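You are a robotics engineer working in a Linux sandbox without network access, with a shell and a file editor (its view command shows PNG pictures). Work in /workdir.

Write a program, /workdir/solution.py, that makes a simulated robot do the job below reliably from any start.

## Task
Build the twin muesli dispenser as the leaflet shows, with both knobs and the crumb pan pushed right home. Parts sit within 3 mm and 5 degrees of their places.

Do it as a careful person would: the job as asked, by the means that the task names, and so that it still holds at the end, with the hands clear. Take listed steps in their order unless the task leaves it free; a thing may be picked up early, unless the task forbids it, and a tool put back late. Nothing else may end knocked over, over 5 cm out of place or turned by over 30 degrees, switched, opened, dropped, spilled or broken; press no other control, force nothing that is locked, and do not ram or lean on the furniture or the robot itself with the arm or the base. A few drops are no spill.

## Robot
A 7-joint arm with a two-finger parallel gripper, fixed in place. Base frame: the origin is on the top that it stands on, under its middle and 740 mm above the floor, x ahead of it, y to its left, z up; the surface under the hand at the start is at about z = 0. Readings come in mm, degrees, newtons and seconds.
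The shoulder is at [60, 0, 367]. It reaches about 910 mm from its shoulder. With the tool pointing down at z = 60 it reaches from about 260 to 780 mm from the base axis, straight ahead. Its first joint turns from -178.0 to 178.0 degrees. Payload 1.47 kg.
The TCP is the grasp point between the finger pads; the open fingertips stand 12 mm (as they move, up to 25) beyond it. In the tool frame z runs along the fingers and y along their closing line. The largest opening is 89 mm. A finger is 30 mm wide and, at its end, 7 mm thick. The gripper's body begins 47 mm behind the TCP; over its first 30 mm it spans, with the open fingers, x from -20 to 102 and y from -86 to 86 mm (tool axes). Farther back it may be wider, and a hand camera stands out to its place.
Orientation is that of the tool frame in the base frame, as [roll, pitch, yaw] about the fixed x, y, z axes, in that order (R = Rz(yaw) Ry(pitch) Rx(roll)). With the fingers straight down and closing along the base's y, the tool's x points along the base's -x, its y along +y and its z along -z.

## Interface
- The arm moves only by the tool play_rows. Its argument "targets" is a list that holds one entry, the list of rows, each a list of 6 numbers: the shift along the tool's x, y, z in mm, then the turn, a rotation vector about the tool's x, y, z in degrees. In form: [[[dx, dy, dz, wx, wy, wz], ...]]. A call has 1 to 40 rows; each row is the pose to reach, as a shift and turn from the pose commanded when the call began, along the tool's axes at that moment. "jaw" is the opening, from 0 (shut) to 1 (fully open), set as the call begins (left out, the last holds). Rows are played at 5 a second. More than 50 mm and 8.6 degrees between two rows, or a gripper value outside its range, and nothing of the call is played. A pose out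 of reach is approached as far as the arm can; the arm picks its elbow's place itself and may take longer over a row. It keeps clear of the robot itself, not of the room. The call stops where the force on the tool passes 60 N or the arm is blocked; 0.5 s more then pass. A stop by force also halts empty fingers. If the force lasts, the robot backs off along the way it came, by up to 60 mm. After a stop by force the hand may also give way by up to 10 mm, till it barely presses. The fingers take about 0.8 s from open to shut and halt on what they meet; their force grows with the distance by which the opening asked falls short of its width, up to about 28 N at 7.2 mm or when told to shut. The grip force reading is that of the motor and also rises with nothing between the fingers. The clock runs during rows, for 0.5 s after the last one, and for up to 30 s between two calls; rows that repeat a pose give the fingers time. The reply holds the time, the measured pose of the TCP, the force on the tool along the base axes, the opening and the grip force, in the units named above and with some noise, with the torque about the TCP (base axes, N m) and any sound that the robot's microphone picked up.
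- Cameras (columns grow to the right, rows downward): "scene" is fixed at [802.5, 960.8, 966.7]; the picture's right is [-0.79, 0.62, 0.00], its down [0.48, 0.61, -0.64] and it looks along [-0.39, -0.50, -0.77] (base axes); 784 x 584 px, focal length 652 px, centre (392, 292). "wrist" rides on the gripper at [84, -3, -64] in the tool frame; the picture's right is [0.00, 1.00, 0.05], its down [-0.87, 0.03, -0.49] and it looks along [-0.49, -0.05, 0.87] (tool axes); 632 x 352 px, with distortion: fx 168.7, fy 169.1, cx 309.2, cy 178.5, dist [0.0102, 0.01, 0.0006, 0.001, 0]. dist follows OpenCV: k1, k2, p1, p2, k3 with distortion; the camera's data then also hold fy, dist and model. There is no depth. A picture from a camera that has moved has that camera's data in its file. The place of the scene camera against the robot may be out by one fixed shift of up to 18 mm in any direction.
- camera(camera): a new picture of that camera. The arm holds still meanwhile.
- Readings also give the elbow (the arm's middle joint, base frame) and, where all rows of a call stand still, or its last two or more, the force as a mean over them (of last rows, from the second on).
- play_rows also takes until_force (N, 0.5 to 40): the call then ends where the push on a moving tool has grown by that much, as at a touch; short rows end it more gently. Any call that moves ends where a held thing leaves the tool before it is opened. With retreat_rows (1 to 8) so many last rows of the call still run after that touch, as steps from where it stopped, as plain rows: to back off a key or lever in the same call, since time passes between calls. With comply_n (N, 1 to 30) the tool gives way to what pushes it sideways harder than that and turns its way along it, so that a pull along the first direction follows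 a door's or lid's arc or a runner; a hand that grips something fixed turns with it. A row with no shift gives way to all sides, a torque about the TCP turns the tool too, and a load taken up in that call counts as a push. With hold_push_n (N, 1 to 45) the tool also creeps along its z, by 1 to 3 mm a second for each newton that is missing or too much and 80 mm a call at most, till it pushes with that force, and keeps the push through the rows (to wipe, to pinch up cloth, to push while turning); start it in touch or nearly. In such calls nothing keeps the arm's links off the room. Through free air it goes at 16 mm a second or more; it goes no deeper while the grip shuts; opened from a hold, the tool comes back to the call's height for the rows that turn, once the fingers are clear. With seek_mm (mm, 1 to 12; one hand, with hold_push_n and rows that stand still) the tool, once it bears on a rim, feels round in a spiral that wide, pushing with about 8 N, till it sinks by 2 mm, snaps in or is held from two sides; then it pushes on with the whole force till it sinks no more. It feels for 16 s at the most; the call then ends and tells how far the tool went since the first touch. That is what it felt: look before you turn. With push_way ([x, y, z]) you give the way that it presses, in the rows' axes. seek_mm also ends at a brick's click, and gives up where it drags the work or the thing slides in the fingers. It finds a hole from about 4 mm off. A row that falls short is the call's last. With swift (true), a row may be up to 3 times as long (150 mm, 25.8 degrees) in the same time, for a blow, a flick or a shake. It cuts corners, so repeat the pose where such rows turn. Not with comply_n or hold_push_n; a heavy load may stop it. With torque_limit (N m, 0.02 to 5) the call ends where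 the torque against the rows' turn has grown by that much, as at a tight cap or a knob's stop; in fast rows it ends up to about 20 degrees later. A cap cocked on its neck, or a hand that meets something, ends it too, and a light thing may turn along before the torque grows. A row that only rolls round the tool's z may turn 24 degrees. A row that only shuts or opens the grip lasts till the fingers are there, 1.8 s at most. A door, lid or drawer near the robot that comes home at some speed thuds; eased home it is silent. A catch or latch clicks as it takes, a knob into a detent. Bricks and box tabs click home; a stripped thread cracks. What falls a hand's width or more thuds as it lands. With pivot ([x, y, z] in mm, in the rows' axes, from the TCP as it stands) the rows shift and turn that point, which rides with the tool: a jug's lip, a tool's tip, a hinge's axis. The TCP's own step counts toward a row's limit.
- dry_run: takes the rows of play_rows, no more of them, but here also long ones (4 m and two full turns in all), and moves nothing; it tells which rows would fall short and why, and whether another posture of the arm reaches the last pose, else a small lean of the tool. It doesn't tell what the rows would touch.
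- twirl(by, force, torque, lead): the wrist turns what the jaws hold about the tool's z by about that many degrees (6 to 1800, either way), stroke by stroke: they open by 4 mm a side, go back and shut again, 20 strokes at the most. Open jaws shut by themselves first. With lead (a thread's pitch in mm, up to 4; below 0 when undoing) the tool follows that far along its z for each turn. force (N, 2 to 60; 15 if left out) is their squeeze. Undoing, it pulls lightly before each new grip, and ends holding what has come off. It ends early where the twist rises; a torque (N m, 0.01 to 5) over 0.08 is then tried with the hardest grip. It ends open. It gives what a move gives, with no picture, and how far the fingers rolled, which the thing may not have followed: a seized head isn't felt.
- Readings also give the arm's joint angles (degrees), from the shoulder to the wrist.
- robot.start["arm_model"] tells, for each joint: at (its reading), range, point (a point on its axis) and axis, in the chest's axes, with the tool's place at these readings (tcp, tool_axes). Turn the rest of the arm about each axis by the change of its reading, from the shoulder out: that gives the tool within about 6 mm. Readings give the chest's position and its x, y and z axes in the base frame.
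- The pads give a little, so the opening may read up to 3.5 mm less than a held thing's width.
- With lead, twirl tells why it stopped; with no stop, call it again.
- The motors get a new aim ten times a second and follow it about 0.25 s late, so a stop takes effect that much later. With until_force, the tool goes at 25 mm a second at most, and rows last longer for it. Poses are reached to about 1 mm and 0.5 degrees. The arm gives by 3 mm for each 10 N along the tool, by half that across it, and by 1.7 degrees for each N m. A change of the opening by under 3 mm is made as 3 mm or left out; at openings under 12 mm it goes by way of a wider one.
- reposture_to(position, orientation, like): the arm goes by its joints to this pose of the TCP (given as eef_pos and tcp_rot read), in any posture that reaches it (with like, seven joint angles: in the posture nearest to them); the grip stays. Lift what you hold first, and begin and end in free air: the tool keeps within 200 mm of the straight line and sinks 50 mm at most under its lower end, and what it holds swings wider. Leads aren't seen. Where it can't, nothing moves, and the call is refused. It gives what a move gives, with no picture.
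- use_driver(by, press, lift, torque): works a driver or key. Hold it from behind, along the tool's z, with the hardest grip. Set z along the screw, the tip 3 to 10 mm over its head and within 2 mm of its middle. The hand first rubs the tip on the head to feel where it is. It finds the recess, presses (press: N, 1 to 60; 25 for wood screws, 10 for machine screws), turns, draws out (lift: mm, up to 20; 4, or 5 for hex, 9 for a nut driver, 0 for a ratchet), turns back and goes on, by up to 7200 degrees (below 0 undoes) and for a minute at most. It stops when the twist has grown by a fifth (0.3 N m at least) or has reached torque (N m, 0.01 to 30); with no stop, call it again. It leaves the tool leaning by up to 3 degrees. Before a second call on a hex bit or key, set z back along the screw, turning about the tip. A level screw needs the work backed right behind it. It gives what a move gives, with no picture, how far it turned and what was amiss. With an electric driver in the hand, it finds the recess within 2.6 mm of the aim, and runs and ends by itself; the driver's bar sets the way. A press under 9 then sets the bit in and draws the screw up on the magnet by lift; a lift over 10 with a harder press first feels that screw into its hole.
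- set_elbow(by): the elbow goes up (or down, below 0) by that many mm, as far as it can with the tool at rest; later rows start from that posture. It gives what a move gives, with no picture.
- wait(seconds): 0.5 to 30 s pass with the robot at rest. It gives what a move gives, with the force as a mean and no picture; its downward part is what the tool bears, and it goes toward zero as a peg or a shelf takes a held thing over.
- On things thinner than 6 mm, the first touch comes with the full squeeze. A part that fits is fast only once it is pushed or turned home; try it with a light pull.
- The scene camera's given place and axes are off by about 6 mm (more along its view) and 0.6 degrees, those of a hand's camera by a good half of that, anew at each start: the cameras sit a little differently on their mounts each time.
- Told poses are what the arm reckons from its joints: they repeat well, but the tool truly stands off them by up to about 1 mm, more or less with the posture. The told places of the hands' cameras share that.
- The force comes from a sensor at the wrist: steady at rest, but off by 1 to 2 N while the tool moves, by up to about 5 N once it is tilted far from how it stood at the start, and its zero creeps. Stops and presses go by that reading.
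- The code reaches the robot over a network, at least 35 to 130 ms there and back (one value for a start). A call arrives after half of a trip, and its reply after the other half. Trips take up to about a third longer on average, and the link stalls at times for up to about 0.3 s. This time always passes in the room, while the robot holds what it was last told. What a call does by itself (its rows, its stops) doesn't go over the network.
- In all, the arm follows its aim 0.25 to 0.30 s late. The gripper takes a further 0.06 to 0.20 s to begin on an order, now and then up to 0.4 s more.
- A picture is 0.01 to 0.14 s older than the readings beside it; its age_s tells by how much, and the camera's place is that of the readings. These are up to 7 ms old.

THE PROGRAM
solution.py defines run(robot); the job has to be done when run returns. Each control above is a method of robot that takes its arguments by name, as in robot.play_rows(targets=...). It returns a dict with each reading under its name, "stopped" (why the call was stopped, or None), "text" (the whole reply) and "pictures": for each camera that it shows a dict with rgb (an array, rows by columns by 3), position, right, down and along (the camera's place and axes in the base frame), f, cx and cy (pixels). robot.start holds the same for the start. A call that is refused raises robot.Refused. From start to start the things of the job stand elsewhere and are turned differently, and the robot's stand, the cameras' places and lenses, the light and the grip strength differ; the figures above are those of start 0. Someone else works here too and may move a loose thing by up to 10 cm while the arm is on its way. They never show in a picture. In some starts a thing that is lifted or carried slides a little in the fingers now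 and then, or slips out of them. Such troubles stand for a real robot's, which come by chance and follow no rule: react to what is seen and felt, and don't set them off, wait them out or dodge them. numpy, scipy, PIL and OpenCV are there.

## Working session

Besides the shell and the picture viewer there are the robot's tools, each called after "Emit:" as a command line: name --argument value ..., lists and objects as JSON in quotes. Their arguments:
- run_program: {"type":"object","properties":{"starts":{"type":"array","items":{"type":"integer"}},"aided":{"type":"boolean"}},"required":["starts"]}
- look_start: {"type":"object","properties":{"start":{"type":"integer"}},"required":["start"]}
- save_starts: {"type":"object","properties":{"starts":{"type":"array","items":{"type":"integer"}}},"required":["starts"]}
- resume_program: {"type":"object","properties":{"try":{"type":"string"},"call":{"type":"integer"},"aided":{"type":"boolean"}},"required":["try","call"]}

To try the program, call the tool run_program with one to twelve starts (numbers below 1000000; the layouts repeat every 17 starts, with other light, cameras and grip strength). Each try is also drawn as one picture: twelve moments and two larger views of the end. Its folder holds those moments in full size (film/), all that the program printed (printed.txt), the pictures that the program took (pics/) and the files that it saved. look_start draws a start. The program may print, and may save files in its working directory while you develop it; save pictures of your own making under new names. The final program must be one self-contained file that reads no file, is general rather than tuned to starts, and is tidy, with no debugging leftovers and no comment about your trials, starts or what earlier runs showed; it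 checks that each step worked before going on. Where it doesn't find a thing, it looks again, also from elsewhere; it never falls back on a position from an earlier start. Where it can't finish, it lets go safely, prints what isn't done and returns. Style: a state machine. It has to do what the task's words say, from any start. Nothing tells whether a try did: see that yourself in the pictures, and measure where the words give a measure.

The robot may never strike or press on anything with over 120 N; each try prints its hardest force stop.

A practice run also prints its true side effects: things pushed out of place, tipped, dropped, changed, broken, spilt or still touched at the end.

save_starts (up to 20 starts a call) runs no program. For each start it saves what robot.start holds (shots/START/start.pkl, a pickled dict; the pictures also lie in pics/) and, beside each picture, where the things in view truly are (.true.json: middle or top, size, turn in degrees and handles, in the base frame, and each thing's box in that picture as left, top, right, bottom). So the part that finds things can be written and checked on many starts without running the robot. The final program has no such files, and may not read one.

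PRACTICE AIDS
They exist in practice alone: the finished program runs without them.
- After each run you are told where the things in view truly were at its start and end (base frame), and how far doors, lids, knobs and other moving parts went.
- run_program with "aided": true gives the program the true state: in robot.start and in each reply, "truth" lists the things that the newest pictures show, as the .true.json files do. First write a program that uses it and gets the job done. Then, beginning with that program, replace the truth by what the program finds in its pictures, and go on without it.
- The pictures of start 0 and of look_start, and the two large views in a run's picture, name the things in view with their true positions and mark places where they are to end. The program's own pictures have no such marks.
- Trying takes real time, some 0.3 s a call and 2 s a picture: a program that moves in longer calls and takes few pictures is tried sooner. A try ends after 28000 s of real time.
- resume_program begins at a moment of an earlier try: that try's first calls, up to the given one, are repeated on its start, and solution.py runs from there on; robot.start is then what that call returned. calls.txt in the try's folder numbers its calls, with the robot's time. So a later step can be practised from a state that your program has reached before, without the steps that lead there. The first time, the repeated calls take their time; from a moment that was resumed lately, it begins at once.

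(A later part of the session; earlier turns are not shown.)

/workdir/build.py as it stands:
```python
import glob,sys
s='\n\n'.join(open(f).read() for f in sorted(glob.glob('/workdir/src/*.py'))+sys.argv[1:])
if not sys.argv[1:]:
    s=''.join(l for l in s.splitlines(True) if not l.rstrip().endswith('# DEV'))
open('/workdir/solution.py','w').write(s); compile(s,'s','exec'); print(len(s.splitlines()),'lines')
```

```bash
cd /workdir && cat src/50_plan.py
```

```text
# --------------------------------------------------------------------------
# Planning grasps and paths
# --------------------------------------------------------------------------

UP = np.array([0.0, 0.0, 1.0])
OVER_ALL = 180  # above this height, the hand passes over any loose thing
HIGH = 340  # and from this one it looks over the table
STAND_OFF = 55  # from here the hand takes its last look at a part

# How the hand comes to a part and leaves it.  `back` leads the empty hand away,
# `legs` the loaded one; `empty` and `loaded` are the (pose, joints) at their free ends.
Visit = namedtuple("Visit", "cost contact opening back legs empty loaded")
# A part is carried to its goal, or else slid there, with the tool going along a `track`.
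Plan = namedtuple("Plan", "cost part goal grip take hold pick put track", defaults=[None])


def cost_of(plan):
    return plan.cost if plan else 1000.0


def lean(pose):
    """The tool's angle from straight down."""
    return np.degrees(np.arccos(np.clip(-pose[2, 2], -1, 1)))


def hand_room(body, poses, points):
    """The least distance, up to 10 mm, between the points and the hand at these poses."""
    room = 10.0
    for pose in poses:
        local = carry(inverse(pose), points)
        local = local[((local > body.corners.min(0) - room) & (local < body.corners.max(0) + room)).all(1)]
        near = sum(((local > solid.min(0) - room) & (local < solid.max(0) + room)).all(1)
                   for solid in body.solids)
        room = body.distance(local[near > 0]).min(initial=room)
        if room < 0:
            break
    return room


def swing_of(part, tool):
    """The angle by which the part's weight may turn it between the pads, if it sticks out far from them."""
    (x, _, z), (down_x, _, down_z) = carry(inverse(tool), part.middle), -tool[2, :3]
    lever = z * down_x - x * down_z
    return np.degrees(np.arctan2(lever, x * down_x + z * down_z)) if abs(lever) > 40 else 0


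def load_points(part, hold, grip):
    """Points of the held part in the tool's frame, also as it may swing and slide."""
    points = part.at(inverse(hold)).world(thinned(part.shape.skin, 300))
    return np.vstack([carry(shift(z=25 * share) @ turn(y=grip.swing * share), points)
                      for share in np.linspace(0, 1, 5 if grip.swing else 1)])


def to_segment(points, a, b):
    share = np.clip(np.sum((points - a) * (b - a), -1) / length(b - a) ** 2, 0, 1)
    return length(points - a - share[..., None] * (b - a))


class Planner:
    """Plans among a fixed set of obstacles."""

    PEDESTAL_SKIN = PEDESTAL.body.skin(10)

    def __init__(self, arm, things, table):
        self.chain, self.lens, self.things, self.table = arm.chain, arm.lens, things, table
        self.points = np.vstack([self.PEDESTAL_SKIN] + [thing.world(thing.shape.bounds) for thing in things])
        self.tree = cKDTree(self.points, balanced_tree=False)
        self.visits = {}  # those that have been worked out so far

    def hand_room(self, poses, gap):
        body = hand_body(round(gap), self.lens)
        lowest = min(carry(pose, body.corners)[:, 2].min() for pose in poses)
        near = self.points[length(self.points - poses[0][:3, 3]) < 380 + length((poses[-1] - poses[0])[:2, 3])]
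        return min(lowest - self.table + 1.5, hand_room(body, poses, near))

    def room(self, points, limit):
        """The least distance, up to the limit, from the points to any obstacle."""
        points = points.reshape(-1, 3)
        return min(limit, self.tree.query(points, distance_upper_bound=limit)[0].min(),
                   points[:, 2].min() - self.table)

    def arm_room(self, joints, riders):
        """The room around the limbs in these postures, and between them and what rides on the tool."""
        limbs, shoulder = self.chain.limbs(joints), self.chain.shoulder
        rooms = [self.room(np.linspace(a, b, 7), radius + 40) - radius for a, b, radius in limbs]
        riders = self.riding(joints, thinned(riders, 200))
        rooms.append(to_segment(riders, shoulder * (1, 1, 0), shoulder).min() - 55)
        rooms.append(to_segment(riders, shoulder, limbs[0][1][:, None]).min() - 45)
        return min(rooms)

    def riding(self, joints, points):
        tools = self.chain.place(joints)[0]
        return points @ tools[:, :3, :3].swapaxes(1, 2) + tools[:, None, :3, 3]

    def riders(self, gap, *load):
        """Points of the hand and of its load (part, hold, grip), if any, in the tool's frame."""
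        hand = hand_skin(round(gap), self.lens)
        return np.vstack([hand, load_points(*load)]) if load else hand

    def route(self, start, end, riders):
        """Postures that lead safely from one to the other."""
        def room(joints):
            points = self.riding(joints, riders)
            return min(self.room(points, 40), self.arm_room(joints, riders),
                       30 + points[..., 2].min() - lowest)

        lowest = min(self.table + OVER_ALL, self.riding(np.array([start, end]), riders)[..., 2].min() - 10)
        at_ends = room(np.array([start, end]))
        best, enough = (min(4, at_ends - 3), None), min(28, at_ends - 3)
        for stops in self.detours(start, end):
            stops = [start, *stops, end]
            least = min(room(np.linspace(a, b, int(np.abs(b - a) @ (4, 4, 2, 3, 1, 2, 1) / 11) + 2))
                        for a, b in zip(stops, stops[1:]))
            if least > best[0]:
                best = least, stops[1:]
                if least >= enough:
                    break
        return best[1]

    def detours(self, start, end):
        """Ever higher stops between two postures."""
        yield []
        for height in (260, 340, 420, 500, 580):
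            stops = []
            for joints in (start, end):
                pose = self.chain.place(joints)[0]
                radius = np.clip(length((pose[:3, 3] - self.chain.shoulder)[:2]), 320, 600)
                pose[:3, 3] = self.chain.around(self.chain.bearing(pose[:3, 3]), radius,
                                                max(height, pose[2, 3]))[:3, 3]
                raised, reached = self.chain.solve(pose, joints)
                if reached:
                    stops.append(raised)
                    yield [raised]
            yield stops
        for arch in ((-5, 0, 115, 0, 70), (-5, 0, 95, 0, 90), (5, 0, 65, 0, 110)):
            stops = [np.array([joints[0], *arch, joints[6]]) for joints in (start, end)]
            yield from ([stops[0]], [stops[1]], stops)

    def posture(self, contact, paths, gap):
        """The best posture at `contact` that can follow all the paths: its cost, and where each ends."""
        best, riders = (np.inf, None), self.riders(gap)
        for joints in self.chain.postures(contact):
            cost, ends, passed = self.chain.strain(joints), [], [joints]
            for path, least in paths:
                postures = self.chain.follow(path, joints) if cost < best[0] else []
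                if len(postures) < least:
                    break
                cost += 3 * (len(path) - len(postures))
                ends.append((path[len(postures) - 1], postures[-1]))
                passed += postures
            else:
                room = self.arm_room(np.array(passed), riders)
                cost += 0.06 * max(0, 30 - room) ** 2
                if room > 5 and cost < best[0]:
                    best = cost, ends
        return best

    def viewpoint(self, pose):
        """The same for the open hand at one pose."""
        return self.posture(pose, [([pose], 1)], WIDEST)

    @staticmethod
    def way_out(contact, legs, rise):
        """Poses that lead from a contact along some legs and then up, and how many of them are a must."""
        path = [contact]
        for leg in legs:
            path += between(path[-1], shift(*leg) @ path[-1], 14)
        return path[1:] + between(path[-1], shift(z=rise) @ path[-1], 28), len(path)

    def lift(self, part):
        """The legs along which a part comes clear: straight up, or else out from under something."""
        skin = part.world(thinned(part.shape.skin, 300))
        near = [thing for thing in [PEDESTAL, *self.things]
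                if length((thing.middle - part.middle)[:2]) < thing.body.radius + part.body.radius + 100]
        options = [np.array([30 * UP])]
        options += [np.array([rise * UP, turn(z=heading(part.pose) + angle)[:3, 0] * reach])
                    for reach in (25, 60, 120) for rise in (12, 0.5) for angle in range(0, 360, 45)]
        for legs in options:
            points = np.vstack([skin + pose[:3, 3] for pose in self.way_out(SAME, [*legs, 150 * UP], 1)[0]])
            if all(thing.body.distance(thing.local(points)).min() > -2.5 for thing in near):
                return legs
        return options[0]

    def headroom(self, load, grip):
        """How far a load with these points has to rise to be free of everything, however it swings."""
        rise = max(45, OVER_ALL + self.table - load[:, 2].min())
        while grip.swing and self.room(load + rise * UP, 22) < 22:
            rise += 20
        return rise

    def visit(self, part, grasp, grip, legs):
        """How to take or leave the part where it is.  With it, the hand moves along the legs."""
        contact, width = part.pose @ grasp, grip.width
        if not self.chain.postures(contact):
            return None
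        load = carry(contact, load_points(part, grasp, grip)) + legs.sum(0)
        loaded = self.way_out(contact, legs, self.headroom(load, grip))
        room = self.hand_room([contact] + loaded[0], width)
        if room < 1.5:
            return None
        options, skin = [], part.world(part.shape.skin)
        for (spare, cost), back in itertools.product(((20, 0), (13, 3), (7, 10), (30, 5)), (-contact[:3, 2], UP)):
            opening, back = min(width + spare, WIDEST), back * STAND_OFF
            empty = self.way_out(contact, [back], max(30, OVER_ALL + 20 + self.table - contact[2, 3] - back[2]))
            poses = [contact] + empty[0]
            if hand_room(hand_body(round(opening), self.lens), poses[:5], skin) > 2.5:
                least = min(room, self.hand_room(poses, opening))
                if least > 1.5:
                    options.append((cost + max(0, 7 - least) ** 2, opening, back, empty))
                if least >= min(room, 7):
                    break
        for cost, opening, back, empty in sorted(options, key=lambda option: option[0]):
            strain, ends = self.posture(contact, (empty, loaded), opening)
            if ends:
                return Visit(cost + strain, contact, opening, back, legs, *ends)
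        return None

    @staticmethod
    def grasps(part, grips, skews=(0,)):
        """Each way to grip the part as it lies: (cost, grip, tool pose to take it, to hold it).

        The poses are in the part's frame.  They differ where the pads come at it
        askew, so that it turns square to them as it is lifted.
        """
        found = {}
        for grip, twin, angle, flip, skew in itertools.product(
                grips, part.shape.twins, range(-180, 180, 15), (SAME, HALF_TURN), skews):
            frame = part.at(twin).frame(grip.frame) @ turn(y=angle) @ shift(x=12 * grip.shallow * np.sign(angle)) @ flip
            firm = grip.span == 180 and not grip.shallow
            if lean(part.pose @ frame) < 65 and abs(angle) <= grip.span and (firm or not skew):
                grip = grip._replace(width=grip.width * part.size, swing=swing_of(part, part.pose @ frame))
                for rank, bite in enumerate(grip.bites):
                    depth = shift(z=bite * part.size - fingertip(grip.width))
                    take = frame @ turn(x=skew) @ depth
                    found[tuple(take.round(2).flat)] = grip.cost + 8 * rank + 2 * abs(skew), grip, take, frame @ depth
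        return found.values()

    def transfer(self, part, goals, legs, shunned, skews=(0,)):
        """The best plan that takes the part to one of the goals, avoiding the shunned tool poses."""
        def unease(pose):
            repeats = sum(max(apart(pose, other)) < 5 for other in shunned)
            return (lean(pose) / 11) ** 2 + 15 * max(0, -pose[2, 0]) + 40 * repeats

        def visit(pose, grasp, grip, way):
            key = tuple(np.concatenate([pose @ grasp, part.at(pose).middle, way, grip.swing], axis=None).round(2))
            if key not in self.visits:
                self.visits[key] = self.visit(part.at(pose), grasp, grip, way)
            return self.visits[key]

        options, best, lift = [], None, self.lift(part)
        for cost, grip, take, hold in self.grasps(part, part.shape.grips, skews):
            cost += unease(part.pose @ take)
            for goal in goals:
                if lean(goal @ hold) < 80:
                    blind = 30 * max(0, -(goal @ hold)[:2, 0] @ unit(legs[0])[:2])
                    options.append((cost + unease(goal @ hold) + blind, goal, grip, take, hold))
        for cost, goal, grip, take, hold in sorted(options, key=lambda option: option[0]):
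            if cost + 3 >= cost_of(best):
                break
            pick = visit(part.pose, take, grip, lift)
            put = cost + cost_of(pick) < cost_of(best) and visit(goal, hold, grip, legs)
            if cost + cost_of(pick) + cost_of(put) < cost_of(best):
                best = Plan(cost + pick.cost + put.cost, part, goal, grip, take, hold, pick, put)
        return best

    def lowered(self, plan):
        """The same plan with the part carried no higher than its way calls for."""
        def at_height(visit, height):
            pose = shift(z=height - visit.loaded[0][2, 3]) @ visit.loaded[0]
            return visit._replace(loaded=(pose, self.chain.solve(pose, visit.loaded[1])[0]))

        def room(joints):
            return min(self.room(self.riding(joints, riders), 40), self.arm_room(joints, riders))

        visits, riders = (plan.pick, plan.put), self.riders(plan.grip.width, plan.part, plan.hold, plan.grip)
        for height in np.arange(max(visit.contact[2, 3] + visit.legs[:, 2].sum() for visit in visits) + 12,
                                min(visit.loaded[0][2, 3] for visit in visits) - 50, 20):
            pick, put = (at_height(visit, height) for visit in visits)
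            joints = np.linspace(pick.loaded[1], put.loaded[1], 60)
            if room(joints) > np.clip(room(joints[[0, -1]]) - 2, 20, 30):
                return plan._replace(pick=pick, put=put)
        return plan

    def tracks(self, part, spots):
        """Lists of poses through which the part can slide to an open place among these spots, the shortest first."""
        pivot, queue, seen = shift(*part.middle), [(0, (0, 0, 0), -np.inf, [])], {(0, 0, 0)}
        while queue and queue[0][0] < 900:
            cost, (x, y, angle), before, poses = heapq.heappop(queue)
            thing = part.at(shift(x, y) @ pivot @ turn(z=angle) @ inverse(pivot) @ part.pose)
            near = self.points[self.tree.query_ball_point(thing.middle, part.body.radius + 30)]
            room = part.body.distance(thing.local(near)).min(initial=40 - length((spots - thing.middle)[:, :2]).min())
            if room < min(before + 1, 7):
                continue
            if room > 12 and x % 30 == y % 30 == (x + y + angle) % 45 == 0:
                yield poses + [thing.pose]
            for stroke in itertools.product((0, -15, 15), repeat=3):
                node = tuple(np.add((x, y, angle), stroke))
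                if node not in seen and abs(node[2]) <= 180:
                    seen.add(node)
                    effort = length(stroke) * (1 + max(0, 20 - room) / 10)
                    heapq.heappush(queue, (cost + effort, node, room, poses + [thing.pose]))

    def slide(self, part, poses):
        """The best plan by which the open fingertips bear on the part and slide it through the poses."""
        best, skin = None, part.world(part.shape.skin)
        for cost, grip, take, _ in self.grasps(part, part.shape.presses):
            contacts = poses[0] @ take, poses[-1] @ take
            cost += (lean(contacts[0]) / 11) ** 2
            if cost < cost_of(best) and hand_room(hand_body(round(grip.width), self.lens), contacts[:1], skin) > 1:
                track = [pose for a, b in zip(poses, poses[1:]) for pose in between(a @ take, b @ take, 8, 5)]
                down, (up, least) = (self.way_out(contact, [STAND_OFF * UP], 70) for contact in contacts)
                strain, ends = self.posture(contacts[0], (down, (track + up, len(track) + least)), grip.width)
                if cost + strain < cost_of(best) and self.hand_room(down[0] + track + up, grip.width) > 8:
                    pick, put = (Visit(0, contact, grip.width, STAND_OFF * UP, [], end, end)
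                                 for contact, end in zip(contacts, ends))
                    best = Plan(cost + strain, part, poses[-1], grip, take, take, pick, put, track)
        return best

    def push(self, point, stroke):
        """How the shut fingertips can come to a point and push it on by a level stroke."""
        way, options = unit(stroke), []
        for side, tilt, roll in itertools.product((0, -20, 20, -40, 40), (10, 20, 30, 45, 60), (0, 90, 180, 270)):
            tool = turn(z=np.degrees(np.arctan2(way[1], way[0])) + side) @ turn(y=-tilt) @ DOWN @ turn(z=roll)
            corners = carry(tool, np.vstack(finger_solids(0)))
            foremost = corners[corners @ way > (corners @ way).max() - 0.1].mean(0)
            if foremost @ tool[:3, 2] > fingertip(0) - 5:
                options.append((abs(side) + tilt / 2, shift(*point - foremost) @ tool))
        best = None
        for cost, contact in sorted(options, key=lambda option: option[0]):
            ahead = between(contact, shift(*stroke) @ contact, 14)
            empty = self.way_out(contact, [-15 * way], max(60, OVER_ALL + 20 + self.table - contact[2, 3]))
            room = self.hand_room(ahead + [contact] + empty[0], 0) if cost < cost_of(best) else 0
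            if room > 3:
                strain, ends = self.posture(contact, (empty, (ahead, len(ahead))), 0)
                cost += strain + max(0, 9 - room) ** 2
                if cost < cost_of(best):
                    best = Visit(cost, contact, 0, -15 * way, [stroke], *ends)
        return best

    def lookouts(self, subject, count, joints):
        """(Pose, joints) for close looks at a thing from different sides."""
        options, chosen, point = [], [], subject.middle
        others = [thing for thing in self.things if thing is not subject and not thing.shape.clear]
        for side, distance, roll in itertools.product(range(0, 360, 30), (170, 250, 320), (0, 90, -90, 180)):
            sight = shift(*point) @ turn(z=side) @ turn(y=33) @ shift(z=distance) @ DOWN
            pose = sight @ turn(z=roll) @ turn(y=18) @ shift(*np.negative(self.lens))
            hand = carry(pose, hand_skin(round(WIDEST), self.lens))
            if (hand[:, 2].min() > self.table + OVER_ALL and self.room(hand, 40) > 35
                    and not any(thing.hides(point[None] + 25 * UP, sight[:3, 3]) for thing in others)):
                cost, ends = self.viewpoint(pose)
                if ends:
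                    options.append((cost + distance / 4, side, ends[0]))
        while options and len(chosen) < count:
            _, side, end = min(options, key=lambda option: (
                option[0] + np.abs(option[2][1] - joints).max() / 15
                + sum(max(0, 100 - abs(wrap(option[1] - other))) for other, _ in chosen)))
            chosen.append((side, end))
            joints = end[1]
        return [end for _, end in chosen]


class Strategy:
    """Decides which part is moved next, and where to."""

    EASY, HARD = 68, 160  # costs of plans

    def __init__(self, arm, world):
        self.arm, self.world = arm, world
        self.shunned = []  # tool poses at which something went wrong
        self.cleared = []  # poses of parts that will stay within reach

    def planner(self, without=None, things=None):
        things = [thing for thing in things or self.world.things if thing is not without]
        things += [Thing("cartons", stand.pose) for stand in self.world.named("stand")]
        return Planner(self.arm, things, self.world.table)

    def fitting(self, part, step, planner, skews=(0,)):
        return planner.transfer(part, self.world.goals(step), self.world.legs(step), self.shunned, skews)

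    def at_its_turn(self, part, step):
        """A planner for the time when all else up to this kind of part is fitted."""
        last = max(k for k, other in enumerate(STEPS) if other.part == part.name)
        fitted = [Thing(other.part, self.world.seat(other), part.size)
                  for other in STEPS[:last + 1] if other is not step]
        gone = {thing.name for thing in fitted} - {part.name}
        return self.planner(part, fitted + [thing for thing in self.world.things if thing.name not in gone])

    def free_places(self, part, planner):
        """The part at places where it has room and is easy to reach: lists of it in several turns, the best first."""
        def places(thing):
            outline = thing.world(thinned(thing.shape.skin, 150))[:, :2]
            spots, chosen = self.world.table_spots(outline), []
            room = obstacles.query(spots[:, None, :2] + outline, distance_upper_bound=90)[0].min(1, initial=90)
            worth = room - np.abs(length((spots - self.arm.chain.shoulder)[:, :2]) - 430) / 4
            for k in np.argsort(-worth):
                if room[k] > 18 and all(length(spots[k] - spot) > 90 for spot in chosen):
                    chosen.append(spots[k])
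            return [thing.at(shift(*spot) @ thing.pose) for spot in chosen[:5]]

        obstacles = cKDTree(np.unique(planner.points[:, :2] // 3, axis=0) * 3 + 1.5)
        for rest in part.shape.rests:
            for things in itertools.zip_longest(*[places(part.at(pose)) for pose in resting_turns(part, rest, 45)]):
                yield [thing for thing in things if thing]

    def parking(self, part, step, limits):
        """A plan that sets the part down where its step will cost less than the first limit that can be met."""
        now, later = self.planner(part), self.at_its_turn(part, step)
        for limit in limits:
            for places in self.free_places(part, now):
                goals = [thing.pose @ twin for thing in places
                         if cost_of(self.fitting(thing, step, later)) < limit for twin in part.shape.twins]
                plan = now.transfer(part, goals, self.world.legs(None), self.shunned, (0, -15, 15))
                if plan:
                    return plan
        return None

    def sliding(self, part, step, judge):
        """A plan that slides a lying part along the table to where the planner `judge` finds its step easy."""
        if not Planner.grasps(part, part.shape.presses):
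            return None
        now = self.planner(part)
        tracks = itertools.islice(now.tracks(part, self.world.table_spots(circle(40, 0)[:, :2])), 1, 300)
        costed = ((cost_of(self.fitting(part.at(poses[-1]), step, judge)), poses) for poses in tracks)
        easy = itertools.islice(((cost + 2 * len(poses), poses) for cost, poses in costed if cost < self.EASY), 10)
        plans = (now.slide(part, poses) for _, poses in sorted(easy, key=lambda option: option[0]))
        return next(filter(None, plans), None)

    def shifting(self, part, step, limits):
        """A plan that brings the part to a better place.  Only a hopper is rather slid than carried."""
        if part.name == "hopper":
            return self.sliding(part, step, self.at_its_turn(part, step)) or self.parking(part, step, limits)
        return self.parking(part, step, limits) or self.sliding(part, step, self.planner(part))

    def setting_down(self, plan, hold):
        """The plan with another goal for the held part: where it was, or else wherever it can lie as it is held."""
        part, planner, origin = plan.part, self.planner(plan.part), plan.pick.contact @ inverse(plan.take)
        options = [(origin, plan.pick.legs)] + [(thing.pose @ twin, self.world.legs(None)) for places
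                                                in self.free_places(part, planner) for thing in places
                                                for twin in part.shape.twins]
        for limit, (goal, legs) in itertools.product((40, 70), options):
            if max(apart(goal, plan.goal)) > 10 and lean(goal @ hold) < (70 if goal is origin else limit):
                put = planner.visit(part.at(goal), hold, plan.grip, legs)
                if put:
                    return plan._replace(goal=goal, put=put)
        hanging = part.at(plan.pick.contact @ inverse(hold))  # the last resort is to put it back as it hangs
        rise = shift(z=part.at(origin).foot - hanging.foot)
        return plan._replace(goal=rise @ hanging.pose, put=plan.pick._replace(contact=rise @ plan.pick.contact))

    def next_move(self, steps):
        """The next plan with its step; without one if it only moves a part to a better place."""
        for step in steps if "crumb pan" in self.world.seated else []:
            for part in self.world.loose(step.part) if step.part in ("hopper", "lid") else []:
                if step.part != steps[0].part and not any(max(apart(part.pose, pose)) < 12 for pose in self.cleared):
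                    self.cleared.append(part.pose)
                    if cost_of(self.fitting(part, step, self.at_its_turn(part, step))) > self.EASY:
                        plan = self.shifting(part, step, [self.EASY])
                        if plan:
                            return plan, None

        due, parts = [step for step in steps if step.part == steps[0].part], self.world.loose(steps[0].part)
        if not parts:
            return None, None
        plans = [[self.fitting(part, step, planner) for step in due]
                 for part, planner in zip(parts, map(self.planner, parts))]
        pairings = [[(plans[k][j], due[j]) for k, j in zip(order, range(len(due)))]
                    for order in itertools.permutations(range(len(parts)))]
        pairing = min(pairings, key=lambda pairs: sum(cost_of(plan) for plan, _ in pairs))
        # A part that may swing goes first, while it has no neighbour to knock.
        plan, step = min(pairing, key=lambda pair: cost_of(pair[0]) - self.EASY * bool(pair[0] and pair[0].grip.swing))
        if plan:
            return plan, step
        return next((move for move in self.makeshifts(parts, steps) if move[0]), (None, None))

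    def makeshifts(self, parts, steps):
        """Moves for parts that do not fit as they lie: moving one, taking it askew, making room."""
        for part in parts:
            yield self.shifting(part, steps[0], [self.EASY, self.HARD]), None
        for part in parts:
            yield self.fitting(part, steps[0], self.planner(part), (-15, 15, -30, 30)), steps[0]
        for other, step in {other: step for step in steps for other in self.world.loose(step.part)}.items():
            if other not in parts and any(length(part.middle - other.middle) < 200 for part in parts):
                yield self.parking(other, step, [self.EASY]), None
```

```bash
cd /workdir && python3 build.py && cp solution.py solution_v4.py.txt && rm -rf /tmp/src_v4 && cp -r src /tmp/src_v4 && df -h /workdir | tail -1
```

```text
2516 lines
/dev/vda        252G   13G   69G  16% /
```

Emit:
run_program --starts '[142,143,145,146]'

```text
start 142: the program ran to its end; ended at 1109 s after 801 calls; force stops 0; side effects: none; picture: runs/062_start142/film.png
truly, at the start (base frame, mm): crumb pan middle [479.0, 184.0, 18.0], turned 90.0 degrees; muesli tag middle [527.0, -10.0, 29.0], turned -98.0 degrees; chute middle [209.0, -14.0, 49.0], turned 88.0 degrees; paddle wheel middle [337.0, -40.0, 20.0], turned 64.0 degrees; portion knob middle [477.0, -73.0, 22.0], turned 81.0 degrees; hopper middle [234.0, -163.0, 78.0], turned -60.0 degrees; hopper lid middle [468.0, 448.0, 16.0], turned -95.0 degrees; granola tag middle [451.0, -227.0, 29.0], turned -134.0 degrees; chute middle [136.0, 340.0, 49.0], turned -9.0 degrees; paddle wheel middle [347.0, 434.0, 20.0], turned 90.0 degrees; portion knob middle [381.0, -290.0, 22.0], turned 135.0 degrees; hopper middle [323.0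, 690.0, 78.0], turned -76.0 degrees; hopper lid middle [465.0, 641.0, 16.0], turned 174.0 degrees; leaflet middle [25.0, 553.0, 123.0], turned 83.0 degrees; hopper holder middle [327.0, 543.0, 11.0], turned -80.0 degrees; dispenser stand middle [297.0, 198.0, 72.0], turned 84.0 degrees
truly, at the end (base frame, mm): crumb pan middle [292.0, 197.0, 28.0], turned 85.0 degrees; muesli tag middle [309.0, 59.0, 157.0], turned -96.0 degrees; chute middle [280.0, 126.0, 157.0], turned 84.0 degrees; paddle wheel middle [278.0, 126.0, 165.0], turned 84.0 degrees; portion knob middle [310.0, 269.0, 164.0], turned 84.0 degrees; hopper middle [279.0, 125.0, 273.0], turned -96.0 degrees; hopper lid middle [280.0, 126.0, 363.0], turned 84.0 degrees; granola tag middle [336.0, 332.0, 157.0], turned -96.0 degrees; chute middle [293.0, 271.0, 157.0], turned -96.0 degrees; paddle wheel middle [292.0, 271.0, 165.0], turned 84.0 degrees; portion knob middle [295.0, 124.0, 164.0], turned 84.0 degrees; hopper middle [293.0, 271.0, 273.0], turned -96.0 degrees; hopper lid middle [294.0, 270.0, 363.0], turned -96.0 degrees
CARRY: the stand or the part has shifted
The dispenser is built.

start 143: the program ran to its end; ended at 1534 s after 977 calls; force stops 0; side effects: none; picture: runs/062_start143/film.png
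truly, at the start (base frame, mm): crumb pan middle [528.0, 56.0, 14.0], turned 76.0 degrees; muesli tag middle [549.0, 300.0, 24.0], turned 71.0 degrees; chute middle [208.0, -152.0, 42.0], turned 18.0 degrees; paddle wheel middle [338.0, -112.0, 17.0], turned 73.0 degrees; portion knob middle [410.0, -160.0, 18.0], turned 75.0 degrees; hopper middle [153.0, -251.0, 77.0], turned 81.0 degrees; hopper lid middle [344.0, -367.0, 13.0], turned -115.0 degrees; granola tag middle [458.0, -115.0, 24.0], turned 68.0 degrees; chute middle [297.0, 310.0, 42.0], turned -150.0 degrees; paddle wheel middle [404.0, 323.0, 17.0], turned 86.0 degrees; portion knob middle [515.0, 256.0, 18.0], turned 69.0 degrees; hopper middle [386.0, 561.0, 69.0], turned 70.0 degrees; hopper lid middle [549.0, 484.0, 13.0], turned 169.0 degrees; leaflet middle [174.0, 532.0, 138.0], turned 74.0 degrees; hopper holder middle [369.0, 463.0, 8.0], turned 55.0 degrees; dispenser stand middle [332.0, 92.0, 63.0], turned 75.0 degrees
truly, at the end (base frame, mm): crumb pan middle [291.0, 119.0, 24.0], turned 64.0 degrees; muesli tag middle [262.0, -3.0, 139.0], turned 64.0 degrees; chute middle [259.0, 62.0, 139.0], turned 65.0 degrees; paddle wheel middle [258.0, 64.0, 146.0], turned 65.0 degrees; portion knob middle [327.0, 173.0, 145.0], turned 64.0 degrees; hopper middle [259.0, 62.0, 242.0], turned 64.0 degrees; hopper lid middle [259.0, 62.0, 323.0], turned -116.0 degrees; granola tag middle [370.0, 217.0, 139.0], turned 64.0 degrees; chute middle [314.0, 180.0, 139.0], turned 64.0 degrees; paddle wheel middle [313.0, 180.0, 146.0], turned 64.0 degrees; portion knob middle [272.0, 57.0, 145.0], turned 65.0 degrees; hopper middle [313.0, 180.0, 242.0], turned 65.0 degrees; hopper lid middle [313.0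, 179.0, 323.0], turned 65.0 degrees; dispenser stand middle [295.0, 117.0, 63.0], turned 64.0 degrees
the crumb pan does not sit right
CHOOSE: there is no way to take the pan
CHOOSE: there is no way to take the pan
PUSH: the arm fell short
APPROACH: the pan is not where it was
CARRY: the stand or the part has shifted
The dispenser is built.

start 145: the program ran to its end; ended at 1067 s after 768 calls; force stops 0; side effects: none; picture: runs/062_start145/film.png
truly, at the start (base frame, mm): crumb pan middle [559.0, 6.0, 17.0], turned 67.0 degrees; muesli tag middle [493.0, -138.0, 27.0], turned -130.0 degrees; chute middle [240.0, 60.0, 45.0], turned 62.0 degrees; paddle wheel middle [257.0, -65.0, 19.0], turned 61.0 degrees; portion knob middle [454.0, -183.0, 21.0], turned 58.0 degrees; hopper middle [104.0, -219.0, 81.0], turned -88.0 degrees; hopper lid middle [268.0, -374.0, 15.0], turned -129.0 degrees; granola tag middle [739.0, 192.0, 27.0], turned -122.0 degrees; chute middle [323.0, 212.0, 45.0], turned -150.0 degrees; paddle wheel middle [570.0, 260.0, 19.0], turned 71.0 degrees; portion knob middle [677.0, 150.0, 21.0], turned 72.0 degrees; hopper middle [430.0, 347.0, 72.0], turned -123.0 degrees; hopper lid middle [786.0, 394.0, 15.0], turned -166.0 degrees; dispenser stand middle [404.0, 87.0, 66.0], turned 59.0 degrees; leaflet middle [362.0, 579.0, 143.0], turned 58.0 degrees; hopper holder middle [581.0, 370.0, 11.0], turned 65.0 degrees
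truly, at the end (base frame, mm): crumb pan middle [400.0, 90.0, 27.0], turned 59.0 degrees; muesli tag middle [359.0, -31.0, 143.0], turned -121.0 degrees; chute middle [361.0, 36.0, 143.0], turned 59.0 degrees; paddle wheel middle [428.0, 150.0, 150.0], turned -121.0 degrees; portion knob middle [441.0, 142.0, 150.0], turned 59.0 degrees; hopper middle [361.0, 36.0, 248.0], turned -121.0 degrees; hopper lid middle [429.0, 149.0, 329.0], turned -121.0 degrees; granola tag middle [488.0, 181.0, 143.0], turned -121.0 degrees; chute middle [429.0, 149.0, 143.0], turned -121.0 degrees; paddle wheel middle [359.0, 36.0, 150.0], turned 59.0 degrees; portion knob middle [373.0, 28.0, 150.0], turned 59.0 degrees; hopper middle [429.0, 150.0, 248.0], turned -121.0 degrees; hopper lid middle [360.0, 36.0, 329.0], turned 59.0 degrees; dispenser stand middle [404.0, 87.0, 66.0], turned 59.0 degrees
The dispenser is built.

start 146: the program ran to its end; ended at 1188 s after 815 calls; force stops 0; side effects: none; picture: runs/062_start146/film.png
truly, at the start (base frame, mm): crumb pan middle [448.0, -126.0, 18.0], turned 63.0 degrees; muesli tag middle [621.0, 38.0, 29.0], turned -144.0 degrees; chute middle [138.0, -219.0, 48.0], turned 0.0 degrees; paddle wheel middle [229.0, -226.0, 20.0], turned 67.0 degrees; portion knob middle [547.0, 227.0, 22.0], turned -4.0 degrees; hopper middle [17.0, -271.0, 85.0], turned 72.0 degrees; hopper lid middle [234.0, -406.0, 16.0], turned -7.0 degrees; granola tag middle [614.0, 212.0, 29.0], turned 177.0 degrees; chute middle [350.0, 258.0, 48.0], turned -27.0 degrees; paddle wheel middle [496.0, 154.0, 20.0], turned 37.0 degrees; portion knob middle [537.0, 24.0, 22.0], turned 55.0 degrees; hopper middle [446.0,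 409.0, 76.0], turned 163.0 degrees; hopper lid middle [330.0, -283.0, 16.0], turned -119.0 degrees; dispenser stand middle [295.0, -21.0, 70.0], turned 60.0 degrees; parts rest middle [577.0, 40.0, 11.0], turned 45.0 degrees; parts rest middle [586.0, 222.0, 11.0], turned -4.0 degrees
truly, at the end (base frame, mm): crumb pan middle [290.0, -19.0, 28.0], turned 60.0 degrees; muesli tag middle [250.0, -147.0, 152.0], turned -120.0 degrees; chute middle [251.0, -77.0, 152.0], turned 60.0 degrees; paddle wheel middle [250.0, -76.0, 159.0], turned 60.0 degrees; portion knob middle [264.0, -84.0, 159.0], turned 60.0 degrees; hopper middle [320.0, 45.0, 263.0], turned -120.0 degrees; hopper lid middle [251.0, -77.0, 350.0], turned 60.0 degrees; granola tag middle [382.0, 81.0, 152.0], turned -120.0 degrees; chute middle [321.0, 45.0, 152.0], turned 60.0 degrees; paddle wheel middle [320.0, 46.0, 159.0], turned 60.0 degrees; portion knob middle [334.0, 38.0, 159.0], turned 60.0 degrees; hopper middle [250.0, -77.0, 263.0], turned -120.0 degrees; hopper lid middle [321.0, 45.0, 350.0], turned -120.0 degrees
The dispenser is built.
```

```bash
cd /workdir && cat > judge2.py <<'E'
# usage: judge2.py < text with "N: <end line>" ; optional "N: S x y z t ; <end line>"
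import sys,re,subprocess
K={'crumb pan':'pan','muesli tag':'m','granola tag':'g','chute':'c','paddle wheel':'w','portion knob':'k','hopper':'h','hopper lid':'l','dispenser stand':'s'}
E
ls runs/062_start143; python3 judge.py <<'E'
142: S 297 198 72 84|pan 292 197 28 85|m 309 59 157 -96|c 280 126 157 84|w 278 126 165 84|k 310 269 164 84|h 279 125 273 -96|l 280 126 363 84|g 336 332 157 -96|c 293 271 157 -96|w 292 271 165 84|k 295 124 164 84|h 293 271 273 -96|l 294 270 363 -96
143: s 295 117 63 64|pan 291 119 24 64|m 262 -3 139 64|c 259 62 139 65|w 258 64 146 65|k 327 173 145 64|h 259 62 242 64|l 259 62 323 -116|g 370 217 139 64|c 314 180 139 64|w 313 180 146 64|k 272 57 145 65|h 313 180 242 65|l 313 179 323 65
145: s 404 87 66 59|pan 400 90 27 59|m 359 -31 143 -121|c 361 36 143 59|w 428 150 150 -121|k 441 142 150 59|h 361 36 248 -121|l 429 149 329 -121|g 488 181 143 -121|c 429 149 143 -121|w 359 36 150 59|k 373 28 150 59|h 429 150 248 -121|l 360 36 329 59
146: S 295 -21 70 60|pan 290 -19 28 60|m 250 -147 152 -120|c 251 -77 152 60|w 250 -76 159 60|k 264 -84 159 60|h 320 45 263 -120|l 251 -77 350 60|g 382 81 152 -120|c 321 45 152 60|w 320 46 159 60|k 334 38 159 60|h 250 -77 263 -120|l 321 45 350 -120
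E
```

```text
calls.txt
film
film.png
pics
printed.txt
solution.py
142 13 parts, scale 1.074, worst 1.6 mm, worst turn 1:
143 13 parts, scale 0.959, worst 1.8 mm, worst turn 1:
145 13 parts, scale 0.970, worst 2.6 mm, worst turn 0: w[0.3, 2.4, 0.5] w[-0.9, 2.4, 0.5]
146 13 parts, scale 1.033, worst 1.2 mm, worst turn 0:
```

View /workdir/runs/062_start143/film.png

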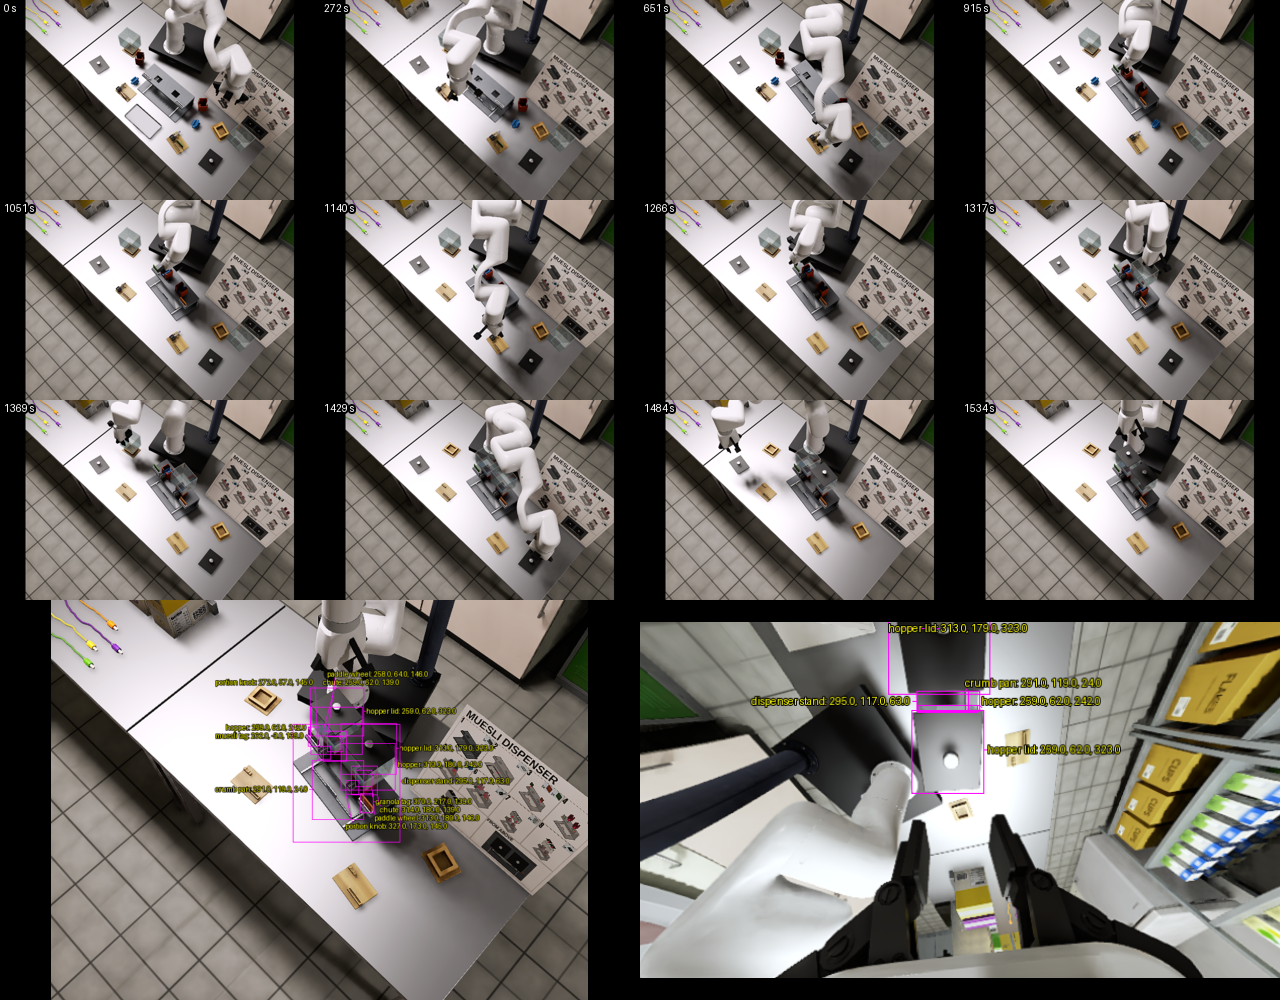

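```bash
cd /workdir && rm judge2.py; cat pics_at.py; sed -n 50,125p runs/062_start143/calls.txt | cut -c1-150; ls runs/062_start143/pics | head -60 | tr '\n' ' '
```

```text
import sys,glob,os
run=glob.glob(f'runs/*{sys.argv[1]}')[0]; a,b=map(float,sys.argv[2:4])
P=sorted(glob.glob(f"{run}/pics/*.png"),key=lambda f:int(os.path.basename(f).split('_')[0]))[2:]; k=0; o=[]; last=None; c=0
for l in open(f'{run}/calls.txt'):
    f=l.split()
    if not f[0].isdigit(): continue
    if f[3]=='camera': k+=1
    if a<=float(f[1])<=b:
        if f[3]=='camera': o.append(f"[{f[0]} {float(f[1]):.0f}s {os.path.basename(P[k-1])[:-4]}]")
        else: o.append(f[3][0])
print(' '.join(o))
50 100.4 s camera
51 100.5 s camera
52 119.8 s reposture_to
53 121.2 s reposture_to
54 123.6 s reposture_to
55 125.1 s reposture_to
56 125.1 s camera
57 127.3 s reposture_to
58 130.2 s reposture_to
59 130.3 s camera
60 130.4 s camera
61 148.1 s reposture_to
62 149.7 s reposture_to
63 153.1 s play_rows
64 153.2 s camera
65 153.3 s camera
66 158.6 s play_rows
67 158.7 s camera
68 160.1 s play_rows
69 161.2 s play_rows
70 162.2 s play_rows
71 163.2 s play_rows
72 166.0 s play_rows
73 166.1 s camera
74 166.3 s camera
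75 170.0 s play_rows
76 171.8 s play_rows
77 172.8 s play_rows
78 174.1 s reposture_to
79 174.2 s camera
80 174.3 s camera
81 177.0 s play_rows
82 180.2 s play_rows
83 180.3 s camera
84 180.4 s camera
85 182.6 s play_rows
86 183.6 s play_rows
87 184.7 s play_rows
88 185.7 s play_rows
89 186.7 s play_rows
90 187.7 s play_rows
91 188.8 s play_rows
92 189.8 s play_rows
93 190.8 s play_rows
94 191.8 s play_rows
95 192.8 s play_rows
96 193.9 s play_rows
97 194.9 s play_rows
98 195.9 s play_rows
99 196.9 s play_rows
100 198.0 s play_rows
101 199.0 s play_rows
102 200.0 s play_rows
103 201.1 s play_rows
104 202.1 s play_rows
105 203.1 s play_rows
106 204.1 s play_rows
107 206.1 s play_rows
108 208.2 s play_rows
109 208.2 s camera
110 209.9 s play_rows
111 212.5 s play_rows
112 215.0 s reposture_to
113 218.0 s play_rows
114 219.0 s play_rows
115 220.0 s play_rows
116 221.1 s play_rows
117 222.1 s play_rows
118 223.1 s play_rows
119 224.2 s play_rows
120 225.2 s play_rows
121 226.2 s play_rows
122 227.2 s play_rows
123 228.2 s play_rows
124 229.3 s play_rows
125 230.3 s play_rows
000_scene.json 000_scene.png 000_wrist.json 000_wrist.png 002_scene.json 002_scene.png 004_wrist.json 004_wrist.png 006_wrist.json 006_wrist.png 009_wrist.json 009_wrist.png 011_wrist.json 011_wrist.png 014_wrist.json 014_wrist.png 023_wrist.json 023_wrist.png 032_wrist.json 032_wrist.png 034_wrist.json 034_wrist.png 037_wrist.json 037_wrist.png 041_wrist.json 041_wrist.png 044_wrist.json 044_wrist.png 045_scene.json 045_scene.png 047_wrist.json 047_wrist.png 049_wrist.json 049_wrist.png 052_wrist.json 052_wrist.png 054_wrist.json 054_wrist.png 055_scene.json 055_scene.png 058_wrist.json 058_wrist.png 060_wrist.json 060_wrist.png 061_scene.json 061_scene.png 067_wrist.json 067_wrist.png 071_wrist.json 071_wrist.png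 072_scene.json 072_scene.png 077_wrist.json 077_wrist.png 078_scene.json 078_scene.png 080_wrist.json 080_wrist.png 087_wrist.json 087_wrist.png 
```

```bash
cd /workdir && python3 pics_at.py 062_start143 148 640; cat zoom.py
```

```text
r r p [64 153s 077_wrist] [65 153s 078_scene] p [67 159s 080_wrist] p p p p p [73 166s 087_wrist] [74 166s 088_scene] p p p r [79 174s 093_wrist] [80 174s 094_scene] p p [83 180s 097_wrist] [84 180s 098_scene] p p p p p p p p p p p p p p p p p p p p p p p p [109 208s 125_wrist] p p r p p p p p p p p p p p p p p p p p [130 236s 148_wrist] p [132 238s 151_wrist] [133 238s 152_scene] r [135 240s 154_wrist] r [137 242s 156_wrist] [138 242s 157_scene] p r r r [143 259s 163_wrist] r r r r r r [150 277s 171_wrist] r [152 280s 173_wrist] r [154 281s 175_wrist] r r [157 288s 179_wrist] r r [160 291s 182_wrist] [161 291s 183_scene] r [163 293s 185_wrist] r [165 295s 187_wrist] r [167 297s 189_wrist] r [169 299s 191_wrist] [170 299s 192_scene] p r r [174 336s 197_wrist] r r [177 340s 200_wrist] r r r r r [183 354s 207_wrist] r [185 356s 209_wrist] r r [188 362s 212_wrist] r r [191 366s 215_wrist] [192 366s 216_scene] r [194 368s 218_wrist] r [196 370s 220_wrist] r [198 371s 222_wrist] r [200 374s 224_wrist] [201 374s 225_scene] r r p [205 412s 230_wrist] [206 413s 231_scene] p [208 427s 233_wrist] [209 427s 234_scene] p p p p p [215 442s 240_wrist] [216 442s 241_scene] p p p p r [222 461s 247_wrist] [223 461s 248_scene] p p [226 474s 251_wrist] [227 474s 252_scene] p p p p p p p p p p p p p p p p p p p p p p p p p [253 503s 279_wrist] p p r r p p r p [262 526s 289_wrist] [263 526s 290_scene] r r p [267 542s 294_wrist] [268 542s 295_scene] p [270 548s 297_wrist] p p p [274 553s 301_wrist] [275 554s 302_scene] p p p p r [281 570s 308_wrist] [282 570s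 309_scene] p r [285 577s 312_wrist] [286 577s 313_scene] p p [289 588s 316_wrist] [290 588s 317_scene] p p p p p p p p p p p p p p p [306 608s 333_wrist] p p r p p p p p p p p p p p p p p p p p p p p [330 639s 358_wrist]
# zoom.py RUN x y z radius pics...
from tr import *
run=glob.glob(f'runs/*{sys.argv[1]}')[0]; c=np.array(sys.argv[2:5],float); r=float(sys.argv[5]); ims=[]
for n in sys.argv[6:]:
    f=glob.glob(f'{run}/pics/{int(n):03d}_*.png')[0]; cam=f.split('_')[-1][:-4]
    v=View(loadpic(f),cam,{'wrist':np.eye(4),'scene':np.eye(4)},[])
    im=patch(v,Thing('x',shift(*c),body=Body([box(-r,r,-r,r,-r,r)*0.6])),300,1)
    ims.append((255*(im/255)**0.6).astype(np.uint8))
mont(ims,5,'v/a.png',labels=sys.argv[6:])
```

```bash
cd /workdir && export OMP_NUM_THREADS=1 OPENBLAS_NUM_THREADS=1 && python3 zoom.py 062_start143 350 90 40 200 78 94 98 125 148 152 154 156 157 252 279 290 295 317 333
```

```text
(no output)
```

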